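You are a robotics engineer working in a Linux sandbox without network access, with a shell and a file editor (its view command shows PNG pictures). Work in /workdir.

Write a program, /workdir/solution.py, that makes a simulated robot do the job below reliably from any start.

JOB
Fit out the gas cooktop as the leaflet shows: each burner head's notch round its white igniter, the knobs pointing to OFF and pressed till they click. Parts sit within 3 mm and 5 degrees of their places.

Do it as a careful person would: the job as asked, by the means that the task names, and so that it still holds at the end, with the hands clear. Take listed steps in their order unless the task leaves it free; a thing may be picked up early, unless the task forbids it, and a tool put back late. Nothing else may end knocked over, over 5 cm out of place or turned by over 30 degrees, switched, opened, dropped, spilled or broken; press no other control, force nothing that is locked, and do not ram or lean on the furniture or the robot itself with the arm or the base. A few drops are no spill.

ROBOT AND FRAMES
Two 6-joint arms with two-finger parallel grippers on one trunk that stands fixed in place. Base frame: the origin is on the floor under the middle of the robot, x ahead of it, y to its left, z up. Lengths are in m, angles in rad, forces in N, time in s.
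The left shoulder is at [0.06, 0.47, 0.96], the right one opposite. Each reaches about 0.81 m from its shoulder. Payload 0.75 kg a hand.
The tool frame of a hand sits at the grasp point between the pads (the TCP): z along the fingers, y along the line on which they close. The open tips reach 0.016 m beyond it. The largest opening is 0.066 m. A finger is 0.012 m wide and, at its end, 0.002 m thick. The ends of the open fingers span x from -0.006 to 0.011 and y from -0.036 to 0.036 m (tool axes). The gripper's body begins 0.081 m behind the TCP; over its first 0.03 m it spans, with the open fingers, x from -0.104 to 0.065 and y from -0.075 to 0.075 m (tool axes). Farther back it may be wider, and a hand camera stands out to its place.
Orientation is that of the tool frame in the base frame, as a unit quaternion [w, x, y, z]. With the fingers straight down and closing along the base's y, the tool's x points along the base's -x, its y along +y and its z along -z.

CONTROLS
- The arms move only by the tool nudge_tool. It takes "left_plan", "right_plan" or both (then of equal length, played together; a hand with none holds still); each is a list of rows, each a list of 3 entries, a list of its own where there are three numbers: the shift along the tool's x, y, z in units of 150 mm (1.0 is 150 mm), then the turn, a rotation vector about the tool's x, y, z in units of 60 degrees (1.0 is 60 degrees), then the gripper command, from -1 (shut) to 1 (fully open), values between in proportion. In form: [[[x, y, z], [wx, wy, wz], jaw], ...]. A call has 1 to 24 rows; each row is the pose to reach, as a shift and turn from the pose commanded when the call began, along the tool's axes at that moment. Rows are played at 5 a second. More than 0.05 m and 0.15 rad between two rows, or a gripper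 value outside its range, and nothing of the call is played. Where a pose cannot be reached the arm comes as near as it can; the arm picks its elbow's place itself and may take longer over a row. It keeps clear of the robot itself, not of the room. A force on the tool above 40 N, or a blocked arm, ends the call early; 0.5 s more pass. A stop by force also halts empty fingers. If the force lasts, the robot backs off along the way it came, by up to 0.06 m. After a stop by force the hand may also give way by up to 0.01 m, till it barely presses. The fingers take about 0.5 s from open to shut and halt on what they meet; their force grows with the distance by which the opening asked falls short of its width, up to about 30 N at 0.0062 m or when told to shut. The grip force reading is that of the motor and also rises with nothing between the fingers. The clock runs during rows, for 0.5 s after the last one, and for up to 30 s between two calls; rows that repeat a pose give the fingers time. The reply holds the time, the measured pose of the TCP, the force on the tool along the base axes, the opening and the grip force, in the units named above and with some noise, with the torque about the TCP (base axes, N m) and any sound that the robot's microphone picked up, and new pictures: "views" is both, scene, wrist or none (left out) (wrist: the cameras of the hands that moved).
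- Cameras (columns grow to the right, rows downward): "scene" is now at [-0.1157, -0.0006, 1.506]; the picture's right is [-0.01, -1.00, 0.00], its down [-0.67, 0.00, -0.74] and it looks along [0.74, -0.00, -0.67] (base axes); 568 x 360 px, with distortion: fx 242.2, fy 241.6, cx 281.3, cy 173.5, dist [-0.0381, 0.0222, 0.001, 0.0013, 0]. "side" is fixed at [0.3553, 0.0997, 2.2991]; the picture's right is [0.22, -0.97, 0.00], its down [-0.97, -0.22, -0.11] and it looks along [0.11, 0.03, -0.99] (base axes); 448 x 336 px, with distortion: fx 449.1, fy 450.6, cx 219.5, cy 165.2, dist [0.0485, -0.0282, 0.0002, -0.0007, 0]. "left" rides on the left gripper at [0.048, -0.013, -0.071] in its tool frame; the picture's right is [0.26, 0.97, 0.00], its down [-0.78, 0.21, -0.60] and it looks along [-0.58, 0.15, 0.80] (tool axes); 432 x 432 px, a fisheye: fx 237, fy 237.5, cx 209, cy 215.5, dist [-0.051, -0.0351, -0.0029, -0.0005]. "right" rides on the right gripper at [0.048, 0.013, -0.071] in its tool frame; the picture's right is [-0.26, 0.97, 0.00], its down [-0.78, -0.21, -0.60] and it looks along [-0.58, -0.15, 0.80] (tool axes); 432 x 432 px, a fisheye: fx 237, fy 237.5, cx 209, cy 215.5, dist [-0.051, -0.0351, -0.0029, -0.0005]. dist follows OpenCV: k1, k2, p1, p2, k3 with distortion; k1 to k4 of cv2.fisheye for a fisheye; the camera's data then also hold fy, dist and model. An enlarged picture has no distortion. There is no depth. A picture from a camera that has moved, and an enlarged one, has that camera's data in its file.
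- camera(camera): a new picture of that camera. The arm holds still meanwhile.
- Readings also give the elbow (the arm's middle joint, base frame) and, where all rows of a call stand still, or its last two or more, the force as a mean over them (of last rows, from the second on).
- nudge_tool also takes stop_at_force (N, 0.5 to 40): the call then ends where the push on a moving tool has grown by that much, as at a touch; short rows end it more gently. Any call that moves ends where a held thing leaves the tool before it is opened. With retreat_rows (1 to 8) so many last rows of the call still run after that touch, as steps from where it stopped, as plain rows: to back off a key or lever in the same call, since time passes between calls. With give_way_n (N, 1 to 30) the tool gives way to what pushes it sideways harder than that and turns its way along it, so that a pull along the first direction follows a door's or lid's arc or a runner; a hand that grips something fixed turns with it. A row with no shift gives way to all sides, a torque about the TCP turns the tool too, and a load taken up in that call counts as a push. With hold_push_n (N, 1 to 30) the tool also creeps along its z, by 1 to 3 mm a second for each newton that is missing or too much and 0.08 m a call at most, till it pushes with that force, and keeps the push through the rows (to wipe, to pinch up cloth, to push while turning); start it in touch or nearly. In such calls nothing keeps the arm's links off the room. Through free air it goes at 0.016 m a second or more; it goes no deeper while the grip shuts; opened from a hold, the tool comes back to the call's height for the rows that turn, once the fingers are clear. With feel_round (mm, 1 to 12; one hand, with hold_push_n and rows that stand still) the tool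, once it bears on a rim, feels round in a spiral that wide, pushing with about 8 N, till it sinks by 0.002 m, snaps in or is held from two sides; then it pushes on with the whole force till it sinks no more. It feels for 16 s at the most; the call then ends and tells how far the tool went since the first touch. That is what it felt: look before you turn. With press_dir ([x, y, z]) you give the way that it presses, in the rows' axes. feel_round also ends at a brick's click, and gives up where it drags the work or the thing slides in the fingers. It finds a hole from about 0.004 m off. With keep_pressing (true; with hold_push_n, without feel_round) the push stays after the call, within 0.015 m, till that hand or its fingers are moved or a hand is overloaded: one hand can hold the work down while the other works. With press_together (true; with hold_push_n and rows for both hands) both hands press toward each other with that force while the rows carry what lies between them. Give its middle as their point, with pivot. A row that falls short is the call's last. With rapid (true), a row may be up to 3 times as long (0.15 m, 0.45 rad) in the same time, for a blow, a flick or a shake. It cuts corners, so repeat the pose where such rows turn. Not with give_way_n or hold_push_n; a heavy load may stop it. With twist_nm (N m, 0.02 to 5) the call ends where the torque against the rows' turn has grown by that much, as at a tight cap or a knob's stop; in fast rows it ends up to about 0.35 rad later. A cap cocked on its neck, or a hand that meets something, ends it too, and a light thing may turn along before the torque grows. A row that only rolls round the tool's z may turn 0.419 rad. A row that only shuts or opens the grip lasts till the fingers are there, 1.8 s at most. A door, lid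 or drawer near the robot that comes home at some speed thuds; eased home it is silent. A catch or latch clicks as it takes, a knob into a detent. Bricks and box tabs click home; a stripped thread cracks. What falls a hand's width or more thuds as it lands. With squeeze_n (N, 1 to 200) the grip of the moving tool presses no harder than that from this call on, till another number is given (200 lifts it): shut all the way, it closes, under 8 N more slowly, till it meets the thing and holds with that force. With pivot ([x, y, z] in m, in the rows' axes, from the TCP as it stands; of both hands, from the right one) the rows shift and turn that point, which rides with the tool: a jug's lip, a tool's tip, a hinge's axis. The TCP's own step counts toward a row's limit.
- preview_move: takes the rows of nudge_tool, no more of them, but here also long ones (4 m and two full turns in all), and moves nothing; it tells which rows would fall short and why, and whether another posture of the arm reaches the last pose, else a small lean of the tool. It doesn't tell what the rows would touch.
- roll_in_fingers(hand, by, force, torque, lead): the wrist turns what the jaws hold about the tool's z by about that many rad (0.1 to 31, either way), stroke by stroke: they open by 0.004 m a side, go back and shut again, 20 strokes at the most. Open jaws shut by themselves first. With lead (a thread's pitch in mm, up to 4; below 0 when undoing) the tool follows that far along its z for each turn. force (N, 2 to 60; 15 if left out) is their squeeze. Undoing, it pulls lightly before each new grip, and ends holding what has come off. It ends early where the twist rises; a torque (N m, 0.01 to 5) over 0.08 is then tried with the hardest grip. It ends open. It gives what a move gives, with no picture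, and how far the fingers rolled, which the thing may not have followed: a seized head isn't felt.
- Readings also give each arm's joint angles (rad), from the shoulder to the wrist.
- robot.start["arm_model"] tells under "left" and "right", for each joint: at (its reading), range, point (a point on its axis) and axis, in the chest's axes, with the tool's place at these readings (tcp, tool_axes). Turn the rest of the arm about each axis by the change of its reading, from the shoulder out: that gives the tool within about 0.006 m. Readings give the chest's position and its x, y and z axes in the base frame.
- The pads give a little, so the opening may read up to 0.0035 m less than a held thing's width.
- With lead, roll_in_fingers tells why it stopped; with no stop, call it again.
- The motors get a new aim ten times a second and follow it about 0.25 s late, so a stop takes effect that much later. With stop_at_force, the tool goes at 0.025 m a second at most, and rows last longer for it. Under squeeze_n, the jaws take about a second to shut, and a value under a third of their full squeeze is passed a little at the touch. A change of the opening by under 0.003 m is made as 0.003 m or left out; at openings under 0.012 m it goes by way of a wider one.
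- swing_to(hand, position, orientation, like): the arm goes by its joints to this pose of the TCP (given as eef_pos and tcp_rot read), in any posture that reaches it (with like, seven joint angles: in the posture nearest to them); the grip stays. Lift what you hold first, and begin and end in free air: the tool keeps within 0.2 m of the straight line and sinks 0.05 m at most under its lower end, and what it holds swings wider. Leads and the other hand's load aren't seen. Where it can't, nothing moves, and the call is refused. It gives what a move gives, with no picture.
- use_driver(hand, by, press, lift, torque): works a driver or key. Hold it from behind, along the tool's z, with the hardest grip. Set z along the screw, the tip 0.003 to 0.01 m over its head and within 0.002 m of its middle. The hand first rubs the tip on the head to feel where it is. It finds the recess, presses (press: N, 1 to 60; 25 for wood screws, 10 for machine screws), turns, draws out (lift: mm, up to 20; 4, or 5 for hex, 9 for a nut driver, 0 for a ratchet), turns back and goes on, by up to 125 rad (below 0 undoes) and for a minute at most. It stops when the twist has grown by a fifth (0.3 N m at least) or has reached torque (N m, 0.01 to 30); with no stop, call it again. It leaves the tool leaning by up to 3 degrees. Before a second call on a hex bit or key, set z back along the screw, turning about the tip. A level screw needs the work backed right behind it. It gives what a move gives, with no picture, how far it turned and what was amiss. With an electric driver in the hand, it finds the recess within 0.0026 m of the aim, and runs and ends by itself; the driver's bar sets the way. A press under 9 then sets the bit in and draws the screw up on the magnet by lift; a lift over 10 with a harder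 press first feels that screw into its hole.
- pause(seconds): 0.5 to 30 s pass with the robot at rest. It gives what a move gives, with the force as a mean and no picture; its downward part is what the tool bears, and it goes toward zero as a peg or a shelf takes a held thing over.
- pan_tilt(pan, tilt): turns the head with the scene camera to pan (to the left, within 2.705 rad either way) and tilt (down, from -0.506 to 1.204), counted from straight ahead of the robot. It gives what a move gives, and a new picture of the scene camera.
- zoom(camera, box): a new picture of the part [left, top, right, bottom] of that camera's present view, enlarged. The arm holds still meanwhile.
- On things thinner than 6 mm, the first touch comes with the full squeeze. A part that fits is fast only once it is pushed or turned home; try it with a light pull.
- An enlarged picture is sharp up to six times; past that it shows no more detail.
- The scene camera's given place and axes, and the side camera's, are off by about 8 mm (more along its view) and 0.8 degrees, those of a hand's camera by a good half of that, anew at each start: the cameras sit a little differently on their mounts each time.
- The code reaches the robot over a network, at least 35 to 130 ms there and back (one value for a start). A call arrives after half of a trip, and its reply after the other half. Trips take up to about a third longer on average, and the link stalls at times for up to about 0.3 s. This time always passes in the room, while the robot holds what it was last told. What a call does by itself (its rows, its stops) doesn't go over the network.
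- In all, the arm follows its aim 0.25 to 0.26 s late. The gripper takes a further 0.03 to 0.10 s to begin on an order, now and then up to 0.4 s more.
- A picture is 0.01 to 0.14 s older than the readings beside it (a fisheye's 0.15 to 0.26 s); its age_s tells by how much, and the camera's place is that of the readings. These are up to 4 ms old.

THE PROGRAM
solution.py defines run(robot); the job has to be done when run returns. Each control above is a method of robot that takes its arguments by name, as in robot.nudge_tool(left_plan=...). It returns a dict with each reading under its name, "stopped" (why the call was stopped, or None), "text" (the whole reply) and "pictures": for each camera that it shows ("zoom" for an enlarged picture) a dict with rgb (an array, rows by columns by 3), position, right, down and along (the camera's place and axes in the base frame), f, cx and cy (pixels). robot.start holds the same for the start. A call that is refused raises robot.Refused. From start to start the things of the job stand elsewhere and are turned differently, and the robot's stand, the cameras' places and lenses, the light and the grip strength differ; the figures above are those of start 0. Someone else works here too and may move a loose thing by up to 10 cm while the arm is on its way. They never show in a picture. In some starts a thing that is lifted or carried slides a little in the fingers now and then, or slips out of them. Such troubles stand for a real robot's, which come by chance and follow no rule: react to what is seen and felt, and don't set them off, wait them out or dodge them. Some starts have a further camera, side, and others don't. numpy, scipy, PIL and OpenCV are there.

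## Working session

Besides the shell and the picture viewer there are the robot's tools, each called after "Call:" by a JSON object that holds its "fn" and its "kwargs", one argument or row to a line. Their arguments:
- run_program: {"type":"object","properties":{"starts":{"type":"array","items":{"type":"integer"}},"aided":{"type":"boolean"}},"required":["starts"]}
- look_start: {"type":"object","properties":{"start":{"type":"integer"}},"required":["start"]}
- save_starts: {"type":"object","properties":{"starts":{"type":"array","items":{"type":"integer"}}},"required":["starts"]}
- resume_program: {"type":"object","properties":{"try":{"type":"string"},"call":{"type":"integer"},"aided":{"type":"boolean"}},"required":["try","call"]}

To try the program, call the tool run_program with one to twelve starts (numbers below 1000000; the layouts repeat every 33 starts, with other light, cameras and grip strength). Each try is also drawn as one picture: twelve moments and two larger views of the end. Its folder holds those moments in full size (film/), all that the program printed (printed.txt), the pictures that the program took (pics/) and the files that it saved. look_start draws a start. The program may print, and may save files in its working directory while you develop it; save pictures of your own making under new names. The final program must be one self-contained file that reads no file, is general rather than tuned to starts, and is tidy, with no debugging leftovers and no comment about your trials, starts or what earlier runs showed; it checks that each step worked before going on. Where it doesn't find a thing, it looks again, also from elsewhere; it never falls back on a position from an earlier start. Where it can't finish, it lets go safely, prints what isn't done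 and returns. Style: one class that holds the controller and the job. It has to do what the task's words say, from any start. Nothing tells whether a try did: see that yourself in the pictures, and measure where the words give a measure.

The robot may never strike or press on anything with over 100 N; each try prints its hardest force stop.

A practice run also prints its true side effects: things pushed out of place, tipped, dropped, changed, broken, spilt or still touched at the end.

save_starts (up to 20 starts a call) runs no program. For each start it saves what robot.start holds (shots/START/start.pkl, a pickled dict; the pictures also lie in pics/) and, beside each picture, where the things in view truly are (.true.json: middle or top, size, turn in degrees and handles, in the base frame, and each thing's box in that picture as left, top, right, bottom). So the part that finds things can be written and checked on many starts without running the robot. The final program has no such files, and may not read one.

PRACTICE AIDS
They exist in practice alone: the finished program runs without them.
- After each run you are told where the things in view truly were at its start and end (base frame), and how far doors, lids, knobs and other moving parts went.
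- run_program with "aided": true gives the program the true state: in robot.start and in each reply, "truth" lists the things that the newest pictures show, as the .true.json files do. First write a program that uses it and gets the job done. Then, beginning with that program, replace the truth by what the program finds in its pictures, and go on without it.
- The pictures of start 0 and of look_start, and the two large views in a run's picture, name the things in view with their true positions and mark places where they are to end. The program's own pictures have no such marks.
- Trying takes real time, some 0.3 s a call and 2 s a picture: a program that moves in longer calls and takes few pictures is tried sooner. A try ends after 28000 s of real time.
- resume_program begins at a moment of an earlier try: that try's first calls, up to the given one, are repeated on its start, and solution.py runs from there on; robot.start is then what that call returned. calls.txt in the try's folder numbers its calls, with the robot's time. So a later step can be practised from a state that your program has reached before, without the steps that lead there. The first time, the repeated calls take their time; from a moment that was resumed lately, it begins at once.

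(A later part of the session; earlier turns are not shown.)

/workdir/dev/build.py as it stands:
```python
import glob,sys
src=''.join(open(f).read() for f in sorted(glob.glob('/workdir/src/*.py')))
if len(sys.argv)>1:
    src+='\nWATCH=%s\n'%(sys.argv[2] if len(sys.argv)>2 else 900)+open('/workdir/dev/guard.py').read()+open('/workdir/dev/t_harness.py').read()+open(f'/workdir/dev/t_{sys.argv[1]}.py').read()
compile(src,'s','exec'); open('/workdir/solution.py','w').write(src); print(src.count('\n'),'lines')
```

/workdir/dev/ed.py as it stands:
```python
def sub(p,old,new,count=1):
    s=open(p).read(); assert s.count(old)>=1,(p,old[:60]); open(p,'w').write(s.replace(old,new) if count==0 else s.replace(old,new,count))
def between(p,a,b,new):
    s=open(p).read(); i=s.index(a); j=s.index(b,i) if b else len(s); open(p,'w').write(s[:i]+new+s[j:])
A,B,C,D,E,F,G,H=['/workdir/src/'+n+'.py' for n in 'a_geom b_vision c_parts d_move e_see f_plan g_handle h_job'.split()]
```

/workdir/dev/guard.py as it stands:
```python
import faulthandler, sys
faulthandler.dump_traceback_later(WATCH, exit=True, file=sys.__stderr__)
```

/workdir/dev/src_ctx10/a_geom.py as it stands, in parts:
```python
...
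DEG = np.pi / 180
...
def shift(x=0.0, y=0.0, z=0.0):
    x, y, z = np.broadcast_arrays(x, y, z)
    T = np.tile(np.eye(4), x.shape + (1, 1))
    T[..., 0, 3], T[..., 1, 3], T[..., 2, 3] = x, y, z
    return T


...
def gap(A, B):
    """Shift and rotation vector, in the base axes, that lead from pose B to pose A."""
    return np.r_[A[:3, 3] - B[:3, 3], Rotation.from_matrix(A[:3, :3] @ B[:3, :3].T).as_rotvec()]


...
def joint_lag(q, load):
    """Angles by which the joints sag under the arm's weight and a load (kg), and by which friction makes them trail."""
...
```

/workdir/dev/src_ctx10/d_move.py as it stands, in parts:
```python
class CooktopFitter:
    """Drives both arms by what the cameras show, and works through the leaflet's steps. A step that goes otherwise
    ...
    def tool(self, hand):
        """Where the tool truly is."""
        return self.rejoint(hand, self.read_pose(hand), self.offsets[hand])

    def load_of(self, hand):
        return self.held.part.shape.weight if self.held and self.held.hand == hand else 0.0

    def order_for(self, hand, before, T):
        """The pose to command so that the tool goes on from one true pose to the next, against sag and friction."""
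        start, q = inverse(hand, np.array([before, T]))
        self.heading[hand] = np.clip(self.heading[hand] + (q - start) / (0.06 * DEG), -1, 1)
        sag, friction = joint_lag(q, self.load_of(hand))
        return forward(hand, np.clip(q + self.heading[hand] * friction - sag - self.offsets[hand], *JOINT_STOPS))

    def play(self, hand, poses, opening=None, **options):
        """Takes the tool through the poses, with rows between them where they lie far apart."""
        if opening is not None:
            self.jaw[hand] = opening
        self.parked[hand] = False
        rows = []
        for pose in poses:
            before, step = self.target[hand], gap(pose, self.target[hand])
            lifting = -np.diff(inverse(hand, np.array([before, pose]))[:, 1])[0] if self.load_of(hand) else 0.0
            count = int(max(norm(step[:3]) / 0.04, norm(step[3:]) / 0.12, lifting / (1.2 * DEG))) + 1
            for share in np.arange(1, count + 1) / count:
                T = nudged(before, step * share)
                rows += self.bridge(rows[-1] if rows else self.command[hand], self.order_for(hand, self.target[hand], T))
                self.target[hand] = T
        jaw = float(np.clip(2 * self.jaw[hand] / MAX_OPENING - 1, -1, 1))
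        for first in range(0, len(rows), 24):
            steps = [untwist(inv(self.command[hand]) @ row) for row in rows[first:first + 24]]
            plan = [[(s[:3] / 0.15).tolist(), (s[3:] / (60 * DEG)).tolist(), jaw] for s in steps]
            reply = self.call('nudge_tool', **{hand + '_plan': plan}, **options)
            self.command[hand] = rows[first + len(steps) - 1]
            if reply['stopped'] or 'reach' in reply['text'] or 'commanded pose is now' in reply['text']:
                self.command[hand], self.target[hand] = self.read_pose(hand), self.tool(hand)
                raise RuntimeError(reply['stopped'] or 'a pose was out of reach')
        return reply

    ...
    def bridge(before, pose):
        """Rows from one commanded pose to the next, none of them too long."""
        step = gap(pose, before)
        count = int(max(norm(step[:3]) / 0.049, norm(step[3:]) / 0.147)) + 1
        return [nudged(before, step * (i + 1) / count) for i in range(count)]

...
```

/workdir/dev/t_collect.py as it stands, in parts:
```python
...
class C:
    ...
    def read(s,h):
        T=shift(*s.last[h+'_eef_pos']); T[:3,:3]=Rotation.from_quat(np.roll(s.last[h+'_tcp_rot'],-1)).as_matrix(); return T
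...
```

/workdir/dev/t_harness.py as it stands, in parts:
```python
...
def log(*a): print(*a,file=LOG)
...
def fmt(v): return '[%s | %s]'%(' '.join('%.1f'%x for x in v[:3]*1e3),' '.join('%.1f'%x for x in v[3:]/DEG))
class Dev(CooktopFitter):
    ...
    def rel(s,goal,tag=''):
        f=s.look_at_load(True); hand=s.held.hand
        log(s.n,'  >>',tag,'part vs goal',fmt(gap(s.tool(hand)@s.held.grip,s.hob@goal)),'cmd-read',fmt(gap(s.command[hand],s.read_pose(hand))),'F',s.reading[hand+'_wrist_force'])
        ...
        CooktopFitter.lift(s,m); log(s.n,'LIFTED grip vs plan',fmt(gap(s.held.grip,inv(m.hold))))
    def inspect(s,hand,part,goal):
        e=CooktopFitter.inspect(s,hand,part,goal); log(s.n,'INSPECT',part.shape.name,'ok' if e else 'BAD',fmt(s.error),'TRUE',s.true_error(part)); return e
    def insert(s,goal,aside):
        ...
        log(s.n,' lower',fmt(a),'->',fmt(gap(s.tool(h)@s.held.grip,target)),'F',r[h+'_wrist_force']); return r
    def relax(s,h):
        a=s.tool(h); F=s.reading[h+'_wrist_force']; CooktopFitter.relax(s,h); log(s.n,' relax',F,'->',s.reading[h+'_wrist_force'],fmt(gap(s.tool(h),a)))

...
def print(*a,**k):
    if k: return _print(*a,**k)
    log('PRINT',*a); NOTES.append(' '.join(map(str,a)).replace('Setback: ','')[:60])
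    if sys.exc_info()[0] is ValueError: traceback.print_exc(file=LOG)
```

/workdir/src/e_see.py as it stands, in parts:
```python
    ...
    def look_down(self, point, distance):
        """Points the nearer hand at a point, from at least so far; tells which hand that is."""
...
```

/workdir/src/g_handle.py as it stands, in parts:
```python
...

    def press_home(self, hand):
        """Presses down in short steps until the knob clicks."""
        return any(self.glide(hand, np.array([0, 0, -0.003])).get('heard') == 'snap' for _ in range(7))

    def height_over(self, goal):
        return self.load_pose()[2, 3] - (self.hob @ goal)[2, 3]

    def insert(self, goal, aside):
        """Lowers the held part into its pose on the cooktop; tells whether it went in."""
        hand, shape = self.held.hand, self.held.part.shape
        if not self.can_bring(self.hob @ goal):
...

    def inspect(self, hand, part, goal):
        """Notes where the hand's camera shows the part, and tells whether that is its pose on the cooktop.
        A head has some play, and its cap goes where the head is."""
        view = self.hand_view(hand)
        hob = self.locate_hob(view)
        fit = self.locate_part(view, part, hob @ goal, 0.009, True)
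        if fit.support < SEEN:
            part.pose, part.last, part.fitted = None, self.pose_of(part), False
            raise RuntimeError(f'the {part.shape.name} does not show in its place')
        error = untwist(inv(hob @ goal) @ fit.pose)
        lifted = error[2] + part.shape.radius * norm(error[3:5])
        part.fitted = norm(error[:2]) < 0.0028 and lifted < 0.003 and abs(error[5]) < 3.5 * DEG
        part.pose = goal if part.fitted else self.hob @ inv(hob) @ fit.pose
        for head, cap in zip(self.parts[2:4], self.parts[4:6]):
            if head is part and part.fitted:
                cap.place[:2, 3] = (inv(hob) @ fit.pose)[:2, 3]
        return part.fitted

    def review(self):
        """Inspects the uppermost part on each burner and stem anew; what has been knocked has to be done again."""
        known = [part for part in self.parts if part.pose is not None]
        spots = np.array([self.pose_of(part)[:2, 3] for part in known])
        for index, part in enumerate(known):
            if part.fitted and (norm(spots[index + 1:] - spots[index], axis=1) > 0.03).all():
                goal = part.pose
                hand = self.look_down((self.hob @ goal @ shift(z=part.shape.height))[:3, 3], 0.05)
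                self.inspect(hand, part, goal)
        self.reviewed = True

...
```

```bash
cd /workdir; grep -E "PLAN|PRINT|STOP|SURVEY|FOUND|INSPECT|INSERT|END" runs/042_start82/log.txt | cut -c1-230 | tail -60
```

```text
PLAN tow [668.5 121.3 786.9] [-41.6  23.9   0. ]
PRINT Setback: the fingers missed the cooktop
310 SURVEY [-0.9 0.1 0.0 | 0.0 0.0 0.1] missing []
313 INSPECT large burner cap BAD [-0.4 -4.4 3.4 | -0.0 -1.4 -0.1] TRUE (-0.7 -1.0 -0.0 tilt 0 yaw 0)
315 INSPECT small burner cap ok [-0.9 -0.1 -0.2 | -0.0 0.0 -0.0] TRUE (0.5 1.2 -0.0 tilt 0 yaw 0)
PLAN 4 large burner cap left lean 30 cost 5.0 seat [566.   12.6 814.3] [570.3  10.9 810.9]
317 INSPECT large burner cap ok [-0.1 -1.2 0.5 | 0.0 0.0 0.0] TRUE (-0.7 -1.0 -0.0 tilt 0 yaw 0)
PLAN tow [667.4 120.8 786.9] [-41.6  23.9   0. ]
331 SURVEY [-41.0 17.7 0.0 | 0.0 0.0 4.6] missing []
334 INSPECT large burner cap ok [-0.9 -0.1 0.3 | 0.1 0.0 0.0] TRUE (-1.1 -0.5 -0.0 tilt 0 yaw 0)
336 INSPECT small burner cap ok [-0.1 0.1 -0.3 | -0.0 -0.0 0.0] TRUE (-0.4 0.7 -0.0 tilt 0 yaw 0)
PLAN 7 grate left lean 30 cost 66.1 slide [780.9 496.2 740.7] [676.  492.4 740.7]
PLAN 7 grate left lean 40 cost 3.1 seat [676.1 492.6 741.4] [446.4 246.8 786.9]
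367 INSERT grate True [-0.5 0.3 -0.1 | -0.0 0.3 -0.2] TRUE (0.4 0.6 -0.5 tilt 0 yaw 0)
372 INSPECT grate ok [0.5 0.1 -1.1 | 0.2 0.2 0.2] TRUE (0.4 0.6 -0.5 tilt 0 yaw 0)
PLAN 6 grate right lean 50 cost 10.8 seat [ 724.7 -304.   740.8] [538.3  29.3 786.9]
391 INSERT grate True [-0.0 0.2 -0.2 | 0.1 -0.1 0.3] TRUE (-0.4 0.7 0.5 tilt 0 yaw 0)
396 INSPECT grate ok [0.5 -1.4 -0.8 | 0.1 0.1 0.2] TRUE (-0.1 1.6 -0.5 tilt 0 yaw 0)
PLAN 9 bezel left lean 9 cost 1.9 seat [480.  600.  740.9] [590.9 230.1 786.9]
414 INSERT bezel True [0.9 0.7 0.1 | 0.1 -0.2 0.3] TRUE (-0.5 0.7 0.0 tilt 0 yaw 0)
419 INSPECT bezel ok [-0.1 0.6 0.5 | 0.1 0.1 -0.0] TRUE (-0.5 0.7 0.0 tilt 0 yaw 0)
PLAN 8 bezel right lean 0 cost 10.9 put_down [ 396.9 -206.4  741. ] [390.  -80.  740.9]
PLAN 8 bezel left lean 30 cost 7.2 seat [390.  -80.  740.9] [628.8 146.3 786.9]
457 INSERT bezel False [-1.6 -2.6 5.4 | -0.8 0.5 0.1] TRUE (-1.0 4.3 5.0 tilt 11 yaw 0)
466 INSERT bezel True [1.2 1.3 1.1 | 0.1 -0.1 0.2] TRUE (0.2 -0.6 0.0 tilt 0 yaw 0)
471 INSPECT bezel BAD [1.8 2.2 1.0 | 1.5 -0.8 -0.0] TRUE (0.2 -0.6 0.0 tilt 0 yaw 0)
PLAN 8 bezel left lean 40 cost 11.6 seat [627.3 148.3 787.9] [628.6 145.8 786.9]
473 INSPECT bezel ok [0.0 0.3 -0.4 | 0.1 -0.0 -0.0] TRUE (0.2 -0.6 0.0 tilt 0 yaw 0)
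PLAN 11 knob left lean 9 cost 1.9 seat [440.  530.  740.9] [592.8 228.9 794.9]
497 INSERT knob True [-1.6 0.4 0.2 | 0.4 0.4 0.3] TRUE (0.4 0.3 0.5 tilt 1 yaw -1)
502 INSPECT knob ok [-0.5 -0.7 0.5 | -0.0 0.0 -0.1] TRUE (0.4 0.3 0.5 tilt 0 yaw -1)
PLAN 10 knob left lean 24 cost 3.9 seat [500.  510.  740.9] [629.2 145.5 794.9]
518 INSERT knob False [-0.9 1.3 12.8 | 0.3 0.1 -0.2] TRUE (-0.3 0.7 12.5 tilt 1 yaw -1)
535 INSERT knob True [-2.4 1.3 -0.7 | 0.6 1.1 0.0] TRUE (-0.7 -0.2 0.5 tilt 1 yaw 0)
540 INSPECT knob ok [-0.8 0.6 -0.3 | 0.0 0.0 0.6] TRUE (-0.7 -0.2 0.5 tilt 0 yaw 0)
553 SURVEY [70.6 -8.0 0.0 | 0.0 0.0 -15.8] missing []
565 SURVEY [31.3 -12.9 0.0 | 0.0 0.0 -7.7] missing []
568 INSPECT grate ok [-2.0 -0.0 -1.1 | -0.1 0.1 -0.1] TRUE (2.0 -0.0 -0.5 tilt 0 yaw 0)
570 INSPECT grate ok [1.4 -0.3 -0.8 | 0.1 0.0 0.0] TRUE (1.0 0.0 -0.5 tilt 0 yaw 0)
572 INSPECT knob BAD [-2.4 1.4 -0.4 | 1.9 1.6 8.1] TRUE (0.8 1.0 0.5 tilt 0 yaw 0)
574 INSPECT knob ok [-1.7 0.2 -0.3 | -0.0 0.0 0.2] TRUE (-0.2 1.0 0.5 tilt 0 yaw -1)
PLAN 10 knob left lean 18 cost inf seat [723.8  81.3 794.5] [722.3  81.7 794.9]
576 FOUND knob (array([723.5,  81.2, 794.7]), 0) [(np.float64(1.05), 724, 81, 795), (np.float64(1.02), 696, 165, 815), (np.float64(0.69), 630, 18, 835), (np.float64(0.63), 796, 58, 741)] TRUE [([0.723, 0.173, 0.79], 0), ([0.723, 0
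PRINT Setback: the knob is out of reach
583 SURVEY [-1.8 0.9 0.0 | 0.0 0.0 -0.0] missing []
PLAN 10 knob left lean 18 cost inf seat [723.5  81.2 794.7] [720.6  82.5 794.9]
586 FOUND knob (array([696.5, 165.1, 814.6]), 30) [(np.float64(1.09), 696, 165, 815), (np.float64(0.84), 723, 82, 795), (np.float64(0.71), 630, 19, 835), (np.float64(0.64), 723, 163, 818)] TRUE [([0.723, 0.173, 0.79], 0), ([0.723,
PRINT Setback: the knob is out of reach
593 SURVEY [-0.0 -0.0 0.0 | 0.0 0.0 0.0] missing []
PLAN 10 knob left lean 18 cost inf seat [696.5 165.1 814.6] [720.6  82.5 794.9]
596 FOUND knob (array([701.7, 178.8, 814.4]), 28) [(np.float64(1.01), 702, 179, 814), (np.float64(0.6), 646, 67, 829), (np.float64(0.58), 604, 76, 834), (np.float64(0.49), 620, 206, 797)] TRUE [([0.723, 0.173, 0.79], 0), ([0.723, 
PRINT Setback: the knob is out of reach
603 SURVEY [-0.1 -0.0 0.0 | 0.0 0.0 -0.0] missing []
PLAN 10 knob left lean 18 cost inf seat [701.7 178.8 814.4] [720.5  82.5 794.9]
606 FOUND knob False [(np.float64(0.77), 703, 180, 814), (np.float64(0.76), 718, 87, 795), (np.float64(0.68), 655, 279, 825), (np.float64(0.52), 636, 186, 821)] TRUE [([0.723, 0.173, 0.79], 0), ([0.723, 0.084, 0.79], 0), ([0.723, 
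608 FOUND knob False [(np.float64(0.75), 704, 177, 815), (np.float64(0.74), 570, 205, 803), (np.float64(0.73), 622, 311, 826), (np.float64(0.71), 552, 227, 797)] TRUE [([0.723, 0.173, 0.79], 0), ([0.723, 0.084, 0.79], 0), ([0.723,
613 FOUND knob (array([660.2,  20.7, 836.1]), 14) [(np.float64(1.03), 660, 21, 836), (np.float64(0.94), 560, -49, 822), (np.float64(0.93), 570, -14, 822), (np.float64(0.85), 721, 83, 795)] TRUE [([0.723, 0.173, 0.79], 0), ([0.723,
PRINT Setback: the knob is out of reach
PRINT Not fitted: knob
END ['(0.0 -0.0 0.0 tilt 0 yaw 0)', '(1.0 1.0 0.0 tilt 0 yaw 0)', '(1.0 -0.0 0.0 tilt 0 yaw 0)', '(0.0 0.0 0.0 tilt 0 yaw 0)', '(1.8 -1.2 -0.0 tilt 0 yaw 0)', '(1.1 0.7 -0.0 tilt 0 yaw 0)', '(2.0 -0.0 -0.5 tilt 0 yaw 0)', '(1.0 0.
```

```bash
cd /workdir; for s in 37 43 50 35 39; do echo == $s; grep -E "PRINT|STOP|FOUND|BAD|False|END|INSERT knob" runs/042_start$s/log.txt | cut -c1-400; done
```

```text
== 37
7 SURVEY False missing []
360 INSERT knob True [-2.8 2.1 -2.8 | 0.6 0.8 -0.2] TRUE (-0.6 1.2 0.5 tilt 2 yaw 2)
397 INSERT knob False [-4.5 1.4 -2.7 | 0.3 1.1 -0.2] TRUE (-0.9 1.3 1.5 tilt 4 yaw -8)
PRINT Setback: the knob does not show in the fingers
455 INSERT knob True [-3.7 1.9 -2.6 | 0.7 0.9 -0.0] TRUE (0.1 1.3 0.5 tilt 2 yaw 2)
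460 INSPECT knob BAD [-0.4 -0.0 -0.4 | -0.1 0.0 3.5] TRUE (0.0 0.3 0.5 tilt 0 yaw 2)
484 INSERT knob True [-4.3 2.4 -3.9 | 0.6 1.1 0.1] TRUE (-0.9 1.3 0.5 tilt 1 yaw 2)
489 INSPECT knob BAD [-0.4 -0.0 -0.2 | -0.0 -0.0 3.6] TRUE (0.0 0.3 0.5 tilt 0 yaw 2)
511 INSERT knob False [-3.8 2.3 -1.4 | 0.7 0.9 -0.0] TRUE (0.0 0.3 1.5 tilt 2 yaw 3)
529 INSERT knob False [-5.0 2.3 -2.4 | 0.7 1.5 -0.0] TRUE (-1.0 0.3 1.5 tilt 1 yaw 2)
538 INSERT knob False [-1.7 0.5 12.4 | 0.3 0.2 0.2] TRUE (-2.0 0.4 12.5 tilt 4 yaw 1)
549 INSERT knob False [-0.4 0.2 13.1 | -0.0 0.4 -0.1] TRUE (-1.0 0.3 12.5 tilt 0 yaw -1)
559 INSERT knob False [-0.5 0.4 12.9 | 0.2 0.2 -0.1] TRUE (0.1 1.3 12.5 tilt 1 yaw -2)
567 INSERT knob False [-2.7 1.3 13.9 | 0.3 0.0 0.1] TRUE (-2.9 1.4 12.5 tilt 1 yaw -2)
PRINT Setback: the knob does not go on its stem
618 INSERT knob False [-3.7 2.1 -1.2 | 0.7 1.0 -0.0] TRUE (-1.0 0.3 1.5 tilt 1 yaw 2)
638 INSERT knob True [-3.0 1.9 -1.8 | 0.8 1.3 0.0] TRUE (0.0 0.3 1.5 tilt 1 yaw 2)
PRINT The cooktop is fitted out.
END ['(-0.9 -1.3 0.0 tilt 0 yaw 0)', '(-3.2 -0.5 0.0 tilt 0 yaw 0)', '(0.2 -0.3 0.0 tilt 0 yaw 0)', '(-1.1 0.4 0.0 tilt 0 yaw 1)', '(-0.7 0.3 -0.0 tilt 0 yaw 0)', '(-1.5 0.7 -0.0 tilt 0 yaw 0)', '(1.1 -1.4 -0.5 tilt 0 yaw -1)', '(-1.1 0.4 -0.5 tilt 0 yaw 0)', '(0.0 0.3 0.0 tilt 0 yaw 0)', '(-0.7 0.2 0.0 tilt 0 yaw 0)', '(0.0 0.3 0.5 tilt 0 yaw 2)', '(-0.7 0.2 0.5 tilt 0 yaw 2)']
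== 43
7 SURVEY False missing []
120 INSERT small burner head False [-0.5 1.1 7.1 | 0.1 0.1 -0.0] TRUE (2.1 -0.5 8.0 tilt 1 yaw 0)
382 INSERT knob True [1.2 0.1 -0.3 | 0.0 -0.4 0.0] TRUE (-0.5 -0.6 0.5 tilt 1 yaw 1)
409 INSERT knob True [1.3 -0.5 -0.9 | -0.2 -0.6 -0.1] TRUE (0.4 -0.8 0.5 tilt 0 yaw 0)
PRINT The cooktop is fitted out.
END ['(1.0 -2.0 0.0 tilt 0 yaw 0)', '(1.4 0.1 0.0 tilt 0 yaw 0)', '(-0.2 -0.1 0.0 tilt 0 yaw 1)', '(1.4 0.1 0.0 tilt 0 yaw 0)', '(-0.9 -0.5 -0.0 tilt 0 yaw 0)', '(3.3 -0.0 -0.0 tilt 0 yaw 0)', '(-1.1 -1.2 -0.5 tilt 0 yaw 0)', '(0.3 1.0 -0.5 tilt 0 yaw 0)', '(-0.5 -0.6 0.0 tilt 0 yaw 0)', '(-0.6 -0.9 0.0 tilt 0 yaw 0)', '(-0.5 -0.6 0.5 tilt 0 yaw 1)', '(0.4 -0.8 0.5 tilt 0 yaw 0)']
== 50
7 SURVEY False missing []
PRINT Setback: the knob is not where it was
271 FOUND knob (array([544.3, 416.8, 740. ]), 0) [(np.float64(1.49), 438, 336, 740), (np.float64(1.47), 544, 417, 740), (np.float64(0.55), 482, 357, 740), (np.float64(0.55), 326, -312, 740)] TRUE [([0.457, 0.41, 0.744], 0), ([0.459, -0.188, 0.744], 0), ([0.546, 0.409, 0.752], 0), ([0.44, 0.329, 0.752], 0)]
442 INSERT knob True [0.2 0.3 -0.1 | -0.1 -0.4 -0.1] TRUE (0.4 0.4 0.5 tilt 1 yaw 0)
462 INSERT knob False [0.7 -0.3 12.1 | -0.1 -0.3 0.0] TRUE (0.4 -0.1 12.5 tilt 1 yaw 1)
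475 INSERT knob True [0.2 -0.2 0.2 | -0.5 -0.5 -0.2] TRUE (0.1 0.8 0.5 tilt 1 yaw 0)
PRINT The cooktop is fitted out.
END ['(-0.1 -1.0 0.0 tilt 0 yaw 0)', '(-0.9 -0.1 0.0 tilt 0 yaw 0)', '(-1.1 -1.0 0.0 tilt 0 yaw -1)', '(0.1 -0.1 0.0 tilt 0 yaw -1)', '(-0.7 -0.9 -0.0 tilt 0 yaw 0)', '(-1.1 1.2 -0.0 tilt 0 yaw 0)', '(-2.1 -1.0 -0.5 tilt 0 yaw 0)', '(-0.9 0.9 -0.5 tilt 0 yaw 0)', '(0.2 -0.4 0.0 tilt 0 yaw 0)', '(0.3 0.5 0.0 tilt 0 yaw 0)', '(-0.8 -0.5 0.5 tilt 0 yaw 0)', '(-0.7 -0.5 0.5 tilt 0 yaw 1)']
== 35
7 SURVEY False missing []
272 INSERT bezel False [1.0 -1.5 3.3 | -0.5 -0.2 0.0] TRUE (1.1 -1.6 4.0 tilt 9 yaw 0)
282 INSERT bezel False [-0.1 0.2 4.0 | -0.2 0.0 0.1] TRUE (1.1 -0.6 3.0 tilt 1 yaw 0)
291 INSERT bezel False [2.4 -3.6 4.2 | -0.9 -0.3 0.2] TRUE (4.1 -2.7 4.0 tilt 11 yaw 0)
PRINT Setback: the bezel has swung in the fingers
363 INSERT knob True [0.7 -0.1 0.2 | 0.0 -0.4 0.1] TRUE (0.3 -0.5 0.5 tilt 0 yaw -1)
393 INSERT knob True [-0.0 -0.0 -0.0 | -0.1 -0.1 -0.4] TRUE (0.1 -0.5 0.5 tilt 0 yaw 1)
PRINT The cooktop is fitted out.
END ['(0.1 -0.9 0.0 tilt 0 yaw 0)', '(2.9 0.8 0.0 tilt 0 yaw 0)', '(0.1 0.1 0.0 tilt 0 yaw 0)', '(0.9 -0.1 0.0 tilt 0 yaw 0)', '(-0.1 -0.1 -0.0 tilt 0 yaw 0)', '(-0.1 0.3 -0.0 tilt 0 yaw 0)', '(0.1 0.1 -0.5 tilt 0 yaw 0)', '(0.9 -1.1 -0.5 tilt 0 yaw 0)', '(0.3 -0.5 0.0 tilt 0 yaw 0)', '(1.1 -0.6 0.0 tilt 0 yaw 0)', '(0.3 -0.5 0.5 tilt 0 yaw -1)', '(0.1 -0.5 0.5 tilt 0 yaw 1)']
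== 39
7 SURVEY False missing []
315 INSERT knob True [1.4 -0.5 -0.1 | -0.0 -0.5 -0.2] TRUE (-0.4 -0.2 0.5 tilt 0 yaw 0)
344 INSERT knob True [1.8 -0.4 -2.0 | -0.1 -0.6 -0.4] TRUE (-1.0 -0.2 0.5 tilt 0 yaw -1)
PRINT The cooktop is fitted out.
END ['(1.1 -0.5 0.0 tilt 0 yaw 0)', '(0.9 -0.5 0.0 tilt 0 yaw 0)', '(-0.9 -0.5 0.0 tilt 0 yaw 0)', '(-1.1 -0.5 0.0 tilt 0 yaw -1)', '(-1.1 -0.3 -0.0 tilt 0 yaw 0)', '(-1.9 -0.4 -0.0 tilt 0 yaw 0)', '(-0.9 -0.5 -0.5 tilt 0 yaw 0)', '(-0.1 -1.5 -0.5 tilt 0 yaw 0)', '(-0.4 0.8 0.0 tilt 0 yaw 0)', '(-1.0 0.8 0.0 tilt 0 yaw 0)', '(-0.4 -0.2 0.5 tilt 0 yaw -1)', '(-1.0 -0.2 0.5 tilt 0 yaw -1)']
```

```bash
cd /workdir; awk '$1>=340 && $1<=470 || /PLAN/ && f {print; f=1} $1>470 && $1<999 {exit}' runs/042_start37/log.txt | grep -v "miss \[" | cut -c1-200 | head -120
```

```text
342  part knob [-0.4 -0.4 -0.5 | 0.0 -0.0 0.2] sup 0.95 68
346  held [0.1 0.1 -1.2 | -0.3 0.1 0.3] sup 0.93 57 tilt 0.3 op 0.0343
346 LIFTED grip vs plan [0.1 0.1 0.2 | -0.2 0.1 0.2]
348  held [0.0 0.0 0.2 | 0.0 0.1 0.0] sup 0.87 54 tilt 0.2 op 0.0343
348  hob [-0.2 0.7 0.5 | -0.1 -0.1 0.0] sup 0.69 128
350  held [0.0 0.0 0.0 | 0.0 0.1 -0.0] sup 0.87 54 tilt 0.2 op 0.0343
350  hob [-0.2 -0.1 -0.1 | -0.2 -0.0 0.1] sup 0.63 120
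352  lower [-0.3 -0.0 16.6 | -0.2 0.1 0.0] -> [-0.9 0.1 6.1 | -0.1 0.1 -0.1] F [5.4, -2.1, 2.3]
353  lower [-0.9 0.1 6.1 | -0.1 0.1 -0.1] -> [-0.2 -0.2 1.9 | -0.3 -0.1 -0.0] F [2.1, -0.5, 5.2]
360 TEXT heard: snap
360 INSERT knob True [-2.8 2.1 -2.8 | 0.6 0.8 -0.2] TRUE (-0.6 1.2 0.5 tilt 2 yaw 2)
361  relax [-13.4, 4.8, 17.5] -> [12.8, -4.1, 0.0] [-0.4 0.0 0.5 | 0.0 0.1 -0.0]
365  hob [0.7 0.6 0.6 | 0.1 0.0 0.6] sup 0.71 108
365  part knob [0.7 -0.5 -0.0 | 0.0 0.0 2.6] sup 0.82 59
365 INSPECT knob ok [-0.7 0.6 -0.0 | -0.0 -0.0 2.6] TRUE (-0.6 1.2 0.5 tilt 0 yaw 2)
PLAN 10 knob left lean 24 cost 4.2 seat [342.8 118.6 740.8] [647.2 170.9 795. ]
367  part knob [1.0 0.6 -1.2 | -0.0 -0.0 1.6] sup 0.96 69
369  part knob [-0.5 -0.1 -0.6 | 0.0 -0.0 0.2] sup 0.97 70
377  held [-1.3 0.2 -1.2 | -0.2 -1.0 0.3] sup 0.79 49 tilt 1.0 op 0.035
377 LIFTED grip vs plan [0.0 0.2 -1.4 | -0.7 -0.6 0.2]
379  held [-0.1 0.1 0.1 | -0.2 -0.4 0.0] sup 0.88 55 tilt 0.3 op 0.035
379  hob [-0.5 -0.8 0.4 | 0.0 -0.1 -0.3] sup 0.76 141
381  held [-0.1 0.0 0.2 | -0.2 -0.4 -0.0] sup 0.82 51 tilt 0.2 op 0.035
381  hob [-0.5 -0.2 0.1 | -0.2 -0.1 -0.2] sup 0.66 103
389  lower [1.1 0.1 17.1 | 0.1 0.1 -0.2] -> [0.9 -0.0 8.7 | 0.0 0.1 -0.3] F [3.3, -0.5, 3.3]
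390  lower [0.9 -0.0 8.7 | 0.0 0.1 -0.3] -> [0.9 -0.3 2.0 | -0.1 -0.2 -0.4] F [8.7, -5.2, 6.3]
397 INSERT knob False [-4.5 1.4 -2.7 | 0.3 1.1 -0.2] TRUE (-0.9 1.3 1.5 tilt 4 yaw -8)
398  relax [-14.0, 9.5, 16.7] -> [-9.3, 5.1, -0.6] [-0.3 0.3 2.1 | 0.1 0.1 0.0]
401  held [1.6 -0.3 -3.5 | 0.1 0.1 -0.1] sup 0.48 28 tilt 1.2 op 0.0343
401  hob [-0.1 -0.1 1.0 | -0.1 -0.0 -0.1] sup 0.71 105
403  held [0.4 -0.1 -0.5 | 0.1 0.4 -0.2] sup 0.41 24 tilt 0.4 op 0.0343
405  held [0.4 -0.1 -0.5 | 0.1 0.4 -0.1] sup 0.43 25 tilt 0.3 op 0.0343
409  lower [0.3 -0.1 15.1 | -0.3 -0.4 0.3] -> [-0.5 0.5 0.1 | 0.1 -0.2 -0.3] F [-5.6, 7.6, 9.6]
410  relax [-5.6, 7.6, 9.6] -> [2.0, -2.4, -0.7] [0.1 -0.1 0.2 | 0.0 0.0 0.0]
420 SURVEY [-1.9 -0.7 0.0 | 0.0 0.0 0.3] missing []
423  hob [-1.0 0.2 0.3 | -0.1 -0.0 -0.2] sup 0.60 105
423  part grate [-0.5 0.6 -1.0 | 0.0 -0.0 -0.3] sup 0.72 99
423 INSPECT grate ok [-0.6 -0.5 -1.0 | 0.0 0.0 -0.3] TRUE (1.1 -1.4 -0.5 tilt 0 yaw -1)
425  hob [0.5 -0.2 0.1 | -0.1 0.0 0.2] sup 0.73 82
425  part grate [1.0 -0.9 -0.9 | 0.0 -0.0 -0.0] sup 0.76 101
425 INSPECT grate ok [1.0 -1.0 -0.9 | 0.0 -0.0 -0.0] TRUE (-2.1 0.5 -0.5 tilt 0 yaw 0)
427  hob [-0.6 0.2 0.6 | -0.0 0.1 -0.1] sup 0.72 168
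427  part bezel [-0.3 0.1 0.4 | 0.1 -0.0 0.0] sup 0.91 90
427 INSPECT bezel ok [-0.1 0.3 0.4 | 0.0 -0.0 0.0] TRUE (0.1 1.3 0.0 tilt 0 yaw 0)
429  hob [-0.0 0.3 0.5 | 0.0 0.0 0.5] sup 0.67 90
429  part knob [0.8 -0.5 -0.2 | 0.0 -0.0 2.4] sup 0.88 64
429 INSPECT knob ok [-0.8 0.5 -0.2 | -0.0 0.0 2.4] TRUE (-0.6 1.2 0.5 tilt 0 yaw 2)
PLAN 10 knob left lean 24 cost 3.7 seat [360. 180. 741.] [647.6 171.1 795. ]
431  part knob [-0.7 1.3 -1.0 | 0.0 0.0 -6.9] sup 0.97 71
433  part knob [-0.1 -0.3 -0.8 | 0.1 0.1 0.1] sup 0.97 69
437  held [-1.2 0.1 -1.3 | -0.3 -0.5 0.1] sup 0.86 54 tilt 0.9 op 0.0345
437 LIFTED grip vs plan [-0.3 0.1 -0.3 | -0.5 -0.4 0.3]
439  held [0.4 0.2 -0.3 | -0.1 0.3 0.0] sup 0.84 53 tilt 0.5 op 0.0345
439  hob [-0.5 -0.7 0.9 | -0.1 -0.0 -0.8] sup 0.70 129
441  held [-0.1 -0.0 0.2 | 0.1 0.1 -0.1] sup 0.81 51 tilt 0.2 op 0.0345
441  hob [0.3 0.0 0.3 | -0.1 -0.0 0.0] sup 0.66 91
447  lower [-0.6 0.1 17.3 | -0.1 0.3 -0.1] -> [0.3 0.0 7.8 | -0.2 -0.0 0.1] F [3.9, -1.2, 3.6]
448  lower [0.3 0.0 7.8 | -0.2 -0.0 0.1] -> [0.7 -0.6 2.1 | -0.2 -0.1 0.2] F [5.7, -2.3, 6.0]
455 TEXT heard: snap
455 INSERT knob True [-3.7 1.9 -2.6 | 0.7 0.9 -0.0] TRUE (0.1 1.3 0.5 tilt 2 yaw 2)
456  relax [-13.7, 7.6, 17.0] -> [-1.2, 0.7, -0.1] [-0.4 0.1 0.4 | 0.0 0.2 0.1]
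460  hob [0.1 0.2 1.2 | -0.1 0.0 -0.1] sup 0.64 61
460  part knob [0.4 0.1 -0.4 | 0.1 -0.0 3.5] sup 0.83 59
460 INSPECT knob BAD [-0.4 -0.0 -0.4 | -0.1 0.0 3.5] TRUE (0.0 0.3 0.5 tilt 0 yaw 2)
PLAN 10 knob left lean 24 cost 3.9 seat [647.5 170.2 794.6] [647.1 170.1 795. ]
462  part knob [0.6 0.2 0.7 | 0.0 0.0 -0.3] sup 0.85 61
465  part knob [-0.2 0.1 -0.0 | 0.1 0.0 0.0] sup 0.86 61
468 TEXT heard: pop
469  held [-0.2 0.2 -0.4 | -0.2 -0.6 0.3] sup 0.87 54 tilt 0.6 op 0.0345
469 LIFTED grip vs plan [-1.0 0.2 -2.9 | -0.3 -0.7 0.3]
```

```bash
cd /workdir; cat > /tmp/w2.py <<'EOF'
import glob,re
for f in sorted(glob.glob('/workdir/runs/0[34]*/log.txt')):
    L=open(f).read().split('\n'); out=[]; lean=None
    for i,l in enumerate(L):
        if l.startswith('PLAN') and 'knob' in l: lean=l.split('lean ')[1].split()[0]
        m=re.match(r'(\d+) INSERT knob (True|False) \[(.*?) \|.*TRUE (.*)',l)
        if m and float(m.group(3).split()[2])<8:
            low=[x for x in L[i-6:i] if ' lower ' in x]; rel=[x for x in L[i:i+3] if 'relax' in x]
            n=int(m.group(1))-int(low[-1].split()[0]) if low else -1
            out.append('L%s %s n%d z%s F%s'%(lean,m.group(2)[0],n,m.group(3).split()[2],rel[0].split('relax ')[1].split(' ->')[0] if rel else ''))
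    if out: print(f.split('/')[-2],' | '.join(out))
EOF
timeout 20 python3 /tmp/w2.py
```

```text
035_start0 L0 T n4 z-1.7 F[-3.6, 3.1, 21.6] | L0 T n4 z-1.0 F[-2.7, 4.3, 20.0]
036_start1 L0 T n4 z0.1 F[-8.6, 4.7, 22.4] | L0 T n4 z1.6 F[-6.5, 4.5, 20.3]
036_start5 L0 T n1 z1.0 F[-11.6, 7.1, 18.2] | L0 T n5 z0.4 F[-3.9, 5.0, 23.6]
037_start3 L0 T n6 z-5.8 F[-4.7, 3.9, 20.3] | L0 T n5 z-0.7 F[-1.2, 0.9, 20.0]
037_start4 L17 T n7 z-0.6 F[-6.1, 3.1, 23.8] | L24 T n7 z0.1 F[-7.2, 3.4, 22.5]
037_start7 L0 T n4 z-0.1 F[-4.2, 2.8, 22.4] | L30 T n4 z1.9 F[-6.3, 3.8, 21.9]
040_start10 L0 T n4 z-2.1 F[-3.5, 3.5, 18.9] | L0 T n5 z-3.1 F[-2.0, 3.1, 20.6]
040_start6 L0 T n3 z0.1 F[-2.3, 2.4, 20.3] | L17 T n4 z0.5 F[-4.6, 1.5, 25.0]
040_start8 L0 T n3 z-1.1 F[-8.3, 6.1, 18.4] | L0 T n5 z-0.8 F[-2.2, 2.0, 20.4]
041_start13 L0 T n4 z-0.0 F[-1.9, 2.1, 21.2] | L0 T n5 z-0.7 F[-4.2, 5.4, 22.5]
041_start14 L0 T n4 z-0.2 F[-5.0, 2.8, 20.9] | L0 T n4 z0.1 F[-3.9, 2.7, 19.6]
041_start15 L0 T n5 z-0.2 F[-8.3, 5.3, 24.0] | L0 T n4 z-0.2 F[-3.8, 5.0, 19.6]
041_start18 L0 T n4 z-0.8 F[-2.7, 3.5, 21.3] | L9 T n5 z-0.5 F[-0.9, 2.1, 21.6]
041_start19 L0 T n3 z0.6 F[-4.4, 3.1, 19.4] | L0 T n4 z-0.3 F[-3.7, 4.1, 19.8]
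042_start35 L0 T n3 z0.2 F[-2.5, 3.4, 22.1] | L0 T n4 z-0.0 F[-3.6, 3.3, 21.3]
042_start37 L17 T n7 z-2.8 F[-13.4, 4.8, 17.5] | L24 F n7 z-2.7 F[-14.0, 9.5, 16.7] | L24 T n7 z-2.6 F[-13.7, 7.6, 17.0] | L24 T n7 z-3.9 F[-8.2, 4.4, 15.8] | L24 F n7 z-1.4 F[-5.2, 3.8, 16.3] | L24 F n7 z-2.4 F[-2.4, 1.4, 16.7] | L24 F n7 z-1.2 F[-7.5, 4.5, 16.8] | L24 T n7 z-1.8 F[-5.8, 3.3, 18.6]
042_start39 L0 T n3 z-0.1 F[-4.8, 2.9, 20.0] | L17 T n4 z-2.0 F[-4.0, 2.8, 19.5]
042_start43 L0 T n4 z-0.3 F[-4.6, 5.3, 21.5] | L0 T n4 z-0.9 F[-1.8, 1.8, 18.5]
042_start50 L0 T n1 z-0.1 F[-0.9, 1.9, 14.4] | L9 T n4 z0.2 F[-5.2, 4.5, 22.1]
042_start82 L9 T n6 z0.2 F[-9.2, 5.2, 21.6] | L24 T n7 z-0.7 F[-10.6, 6.2, 21.0]
```

```bash
cd /workdir; cat > /tmp/e4.py <<'EOF'
exec(open('/workdir/dev/ed.py').read())
sub(D,'''    def order_for(self, hand, before, T):
        """The pose to command so that the tool goes on from one true pose to the next, against sag and friction."""''',
'''    def order_for(self, hand, before, T, push):
        """The pose to command so that the tool goes on from one true pose to the next, against sag and friction,
        and pushes straight down there with the weight of so many kg."""''')
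sub(D,"joint_lag(q, self.load_of(hand))","joint_lag(q, self.load_of(hand) - push)")
sub(D,"def play(self, hand, poses, opening=None, **options):","def play(self, hand, poses, opening=None, push=0.0, **options):")
sub(D,'''                rows += self.bridge(rows[-1] if rows else self.command[hand], self.order_for(hand, self.target[hand], T))
''','''                order = self.order_for(hand, self.target[hand], T, push)
                rows += self.bridge(rows[-1] if rows else self.command[hand], order)
''')
between(G,"    def press_home(","    def height_over(",'''    def press_home(self, hand):
        """Presses straight down, harder and harder, until the knob clicks."""
        self.heading[hand] = np.array([0.0, 1, 0, 0, 0, 0])
        for push in np.arange(0.2, 2.1, 0.2):
            reply = self.play(hand, [self.target[hand]] * 2, push=push)
            if reply.get('heard') == 'snap' or reply[hand + '_wrist_force'][2] > 32:
                break
        return reply.get('heard') == 'snap'

''')
sub(G,"def inspect(self, hand, part, goal):","def inspect(self, hand, part, goal, turn_limit=3.5 * DEG):")
sub(G,"abs(error[5]) < 3.5 * DEG","abs(error[5]) < turn_limit")
sub(G,'''        """Inspects the uppermost part on each burner and stem anew; what has been knocked has to be done again."""''',
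'''        """Inspects the uppermost part on each burner and stem anew, in doubt twice; what has been knocked has to be
        done again."""''')
sub(G,'''                hand = self.look_down((self.hob @ goal @ shift(z=part.shape.height))[:3, 3], 0.05)
                self.inspect(hand, part, goal)
''','''                for distance, aside in ((0.05, 0), (0.03, 0.035)):
                    top = shift(y=aside) @ self.hob @ goal @ shift(z=part.shape.height)
                    if self.inspect(self.look_down(top[:3, 3], distance), part, goal, 10 * DEG):
                        break
''')
sub('/workdir/dev/t_harness.py',"def inspect(s,hand,part,goal):\n        e=CooktopFitter.inspect(s,hand,part,goal)","def inspect(s,hand,part,goal,*a):\n        e=CooktopFitter.inspect(s,hand,part,goal,*a)")
sub('/workdir/dev/t_harness.py',"    def relax(s,h):","""    def play(s,hand,poses,*a,**k):
        r=CooktopFitter.play(s,hand,poses,*a,**k)
        if k.get('push'): log(s.n,'  push %.1f'%k['push'],fmt(gap(s.tool(hand),s.target[hand])),'F',r[hand+'_wrist_force'],r.get('heard'))
        return r
    def relax(s,h):""")
EOF
timeout 20 python3 /tmp/e4.py; cat dev/t_c.py; grep -E "MARK|PLAN" runs/042_start37/log.txt | sed -n 28,50p; grep -E "MARK|PLAN" runs/042_start82/log.txt | tail -32 | head -20
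```

```text
MAX_MOVES=3
def run(robot):
    s=Dev(robot)
    try:
        s.skip=s.resume() and not s.held; s.reviewed=not s.held; s.work()
        s.scene_view(); log('END',[s.true_error(p) for p in s.parts])
    except Exception as e: traceback.print_exc(file=LOG); NOTES.append('EXC '+repr(e)[:80])
    _print(NOTES)
=== MARK 276  t 459.2 cpu 40
PLAN 9 bezel left lean 17 cost 2.8 seat [323.4 520.  741.1] [642.5 261.5 787. ]
=== MARK 297  t 491.7 cpu 41
PLAN 8 bezel left lean 30 cost 7.9 seat [ 414.  -114.8  741.1] [647.4 170.6 787. ]
=== MARK 319  t 523.6 cpu 43
PLAN 11 knob left lean 9 cost 6.3 put_down [373.6 181.3 740.7] [470. 620. 741.]
=== MARK 336  t 551.1 cpu 44
PLAN 11 knob left lean 17 cost 2.5 seat [470. 620. 741.] [643.2 260.7 795. ]
=== MARK 365  t 588.7 cpu 46
PLAN 10 knob left lean 24 cost 4.2 seat [342.8 118.6 740.8] [647.2 170.9 795. ]
=== MARK 420 over t 661.3 cpu 52
=== MARK 429  t 682.6 cpu 55
PLAN 10 knob left lean 24 cost 3.7 seat [360. 180. 741.] [647.6 171.1 795. ]
=== MARK 460  t 723.3 cpu 57
PLAN 10 knob left lean 24 cost 3.9 seat [647.5 170.2 794.6] [647.1 170.1 795. ]
=== MARK 489  t 755.0 cpu 59
PLAN 10 knob left lean 24 cost 3.8 seat [645.8 171.2 794.8] [645.4 171.1 795. ]
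=== MARK 584 over t 862.2 cpu 70
=== MARK 593  t 883.6 cpu 73
PLAN 10 knob left lean 24 cost 3.6 seat [360. 180. 741.] [645.2 172.1 795. ]
=== MARK 643  t 944.9 cpu 76
=== MARK 651  t 958.4 cpu 79
=== MARK 651  t 958.4 cpu 79
=== MARK 331  t 564.5 cpu 53
=== MARK 336  t 576.8 cpu 53
PLAN 7 grate left lean 30 cost 66.1 slide [780.9 496.2 740.7] [676.  492.4 740.7]
=== MARK 348  t 595.2 cpu 54
PLAN 7 grate left lean 40 cost 3.1 seat [676.1 492.6 741.4] [446.4 246.8 786.9]
=== MARK 372  t 631.3 cpu 55
PLAN 6 grate right lean 50 cost 10.8 seat [ 724.7 -304.   740.8] [538.3  29.3 786.9]
=== MARK 396  t 672.9 cpu 57
PLAN 9 bezel left lean 9 cost 1.9 seat [480.  600.  740.9] [590.9 230.1 786.9]
=== MARK 419  t 708.2 cpu 58
PLAN 8 bezel right lean 0 cost 10.9 put_down [ 396.9 -206.4  741. ] [390.  -80.  740.9]
=== MARK 438  t 742.6 cpu 60
PLAN 8 bezel left lean 30 cost 7.2 seat [390.  -80.  740.9] [628.8 146.3 786.9]
=== MARK 471  t 791.7 cpu 61
PLAN 8 bezel left lean 40 cost 11.6 seat [627.3 148.3 787.9] [628.6 145.8 786.9]
=== MARK 473  t 794.6 cpu 62
PLAN 11 knob left lean 9 cost 1.9 seat [440.  530.  740.9] [592.8 228.9 794.9]
=== MARK 502  t 835.6 cpu 64
PLAN 10 knob left lean 24 cost 3.9 seat [500.  510.  740.9] [629.2 145.5 794.9]
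=== MARK 540  t 883.4 cpu 67
```

```bash
cd /workdir; python3 dev/build.py c 2400
```

```text
1843 lines
```

Call:
{"fn": "resume_program", "kwargs": {
  "try": "runs/042_start37",
  "call": 336,
  "aided": true
}}

```text
start 37: the program ran to its end; ended at 650 s after 72 calls; force stops 0; side effects: none; picture: runs/043_start37/film.png
truly, at the start (base frame, m): gas cooktop middle [0.583, 0.192, 0.777], turned 91.0 degrees; drip ring middle [0.448, 0.655, 0.747], turned -23.0 degrees; large burner head middle [0.362, -0.035, 0.752], turned -76.0 degrees; large burner cap middle [0.375, 0.272, 0.747], turned -90.0 degrees; burner grate middle [0.67, 0.582, 0.765], turned 79.0 degrees; knob bezel middle [0.329, 0.518, 0.744], turned -84.0 degrees; drip ring middle [0.44, -0.309, 0.747], turned 35.0 degrees; small burner head middle [0.356, 0.364, 0.752], turned 140.0 degrees; small burner cap middle [0.375, 0.048, 0.747], turned -90.0 degrees; burner grate middle [0.684, -0.255, 0.765], turned -112.0 degrees; knob bezel middle [0.417, -0.117, 0.744], turned 110.0 degrees; control knob middle [0.377, 0.179, 0.752], turned -4.0 degrees; control knob middle [0.346, 0.117, 0.752], turned 99.0 degrees
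truly, at the end (base frame, m): gas cooktop middle [0.549, 0.208, 0.777], turned 93.0 degrees; drip ring middle [0.518, 0.325, 0.793], turned -88.0 degrees; large burner head middle [0.527, 0.089, 0.804], turned 93.0 degrees; large burner cap middle [0.528, 0.089, 0.817], turned 152.0 degrees; burner grate middle [0.517, 0.324, 0.811], turned 3.0 degrees; knob bezel middle [0.648, 0.257, 0.79], turned 9.0 degrees; drip ring middle [0.527, 0.09, 0.793], turned 137.0 degrees; small burner head middle [0.516, 0.324, 0.804], turned 93.0 degrees; small burner cap middle [0.517, 0.324, 0.817], turned -42.0 degrees; burner grate middle [0.527, 0.089, 0.811], turned 92.0 degrees; knob bezel middle [0.652, 0.167, 0.79], turned 173.0 degrees; control knob middle [0.647, 0.257, 0.807], turned 93.0 degrees; control knob middle [0.651, 0.168, 0.807], turned 92.0 degrees
['The cooktop is fitted out.']
```

```bash
cd /workdir; grep -v "miss \[" runs/043_start37/log.txt | grep -E "push|INSERT|INSPECT|lower|relax" | cut -c1-170
```

```text
353  lower [-0.4 0.3 18.2 | -0.1 -0.0 -0.1] -> [0.2 -0.6 6.9 | -0.1 0.1 -0.1] F [4.6, -1.0, 3.1]
354  lower [0.2 -0.6 6.9 | -0.1 0.1 -0.1] -> [1.0 -0.6 2.0 | -0.0 -0.0 0.0] F [3.3, -0.7, 7.2]
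355   push 0.2 [1.3 0.3 2.4 | 0.1 -0.2 0.2] F [-14.6, 5.4, 5.4] None
356   push 0.4 [1.4 0.3 2.3 | -0.1 -0.3 0.1] F [-7.6, 3.4, 9.5] None
357   push 0.6 [1.7 0.2 2.2 | -0.2 -0.2 0.1] F [1.1, 0.0, 12.4] None
358   push 0.8 [1.7 0.4 2.0 | -0.1 -0.3 0.2] F [4.9, -1.2, 13.4] None
359   push 1.0 [1.9 0.4 1.8 | -0.1 -0.3 0.2] F [-8.3, 3.8, 15.5] None
360   push 1.2 [1.5 0.7 0.6 | -0.1 -0.1 0.2] F [-8.2, 2.6, 18.4] snap
360 INSERT knob True [-1.3 0.1 0.0 | 0.1 0.0 0.1] TRUE (-0.6 1.2 0.5 tilt 0 yaw 0)
361  relax [-8.2, 2.6, 18.4] -> [-12.5, 4.0, -3.7] [-1.0 -0.3 0.9 | 0.0 0.0 0.0]
365 INSPECT knob ok [-0.7 0.4 -0.1 | -0.0 -0.0 0.5] TRUE (-0.6 1.2 0.5 tilt 0 yaw 0)
382  lower [0.4 -0.0 17.6 | -0.1 -0.1 0.2] -> [0.1 -0.1 6.5 | -0.1 0.0 0.2] F [1.2, -0.9, 3.7]
383  lower [0.1 -0.1 6.5 | -0.1 0.0 0.2] -> [0.8 -0.4 2.1 | -0.1 -0.1 0.2] F [5.0, -1.6, 7.0]
384   push 0.2 [0.2 0.2 1.5 | -0.1 -0.1 0.1] F [-14.4, 8.6, 6.6] None
385   push 0.4 [0.3 0.3 1.2 | -0.1 0.0 0.2] F [-16.8, 8.4, 9.8] None
386   push 0.6 [0.8 0.2 0.8 | -0.0 0.0 0.2] F [5.9, -3.5, 12.5] None
387   push 0.8 [0.7 0.2 0.6 | -0.0 0.0 0.2] F [-15.3, 8.4, 15.0] None
388   push 1.0 [0.3 0.6 -0.4 | 0.1 0.1 0.2] F [-14.1, 8.7, 14.6] snap
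388 INSERT knob True [-0.7 -0.0 0.2 | -0.2 -0.1 0.1] TRUE (0.0 0.3 0.5 tilt 1 yaw -1)
389  relax [-14.1, 8.7, 14.6] -> [-5.5, 2.6, 0.4] [-0.4 0.0 0.5 | 0.0 0.1 -0.0]
393 INSPECT knob ok [-0.4 0.0 -0.3 | -0.0 0.0 -0.2] TRUE (0.0 0.3 0.5 tilt 0 yaw -1)
395 INSPECT grate ok [-0.0 1.0 -1.0 | -0.0 -0.0 -0.1] TRUE (0.2 -0.3 -0.5 tilt 0 yaw -1)
397 INSPECT grate ok [1.5 -0.4 -0.7 | 0.0 -0.1 -0.1] TRUE (-2.1 0.5 -0.5 tilt 0 yaw 0)
399 INSPECT knob ok [-0.4 0.3 0.1 | -0.0 0.0 1.0] TRUE (0.0 0.3 0.5 tilt 0 yaw -1)
401 INSPECT knob ok [-0.5 0.3 0.1 | -0.0 0.0 0.3] TRUE (-0.6 1.2 0.5 tilt 0 yaw 0)
```

```bash
cd /workdir; python3 dev/build.py b 6000
```

```text
1842 lines
```

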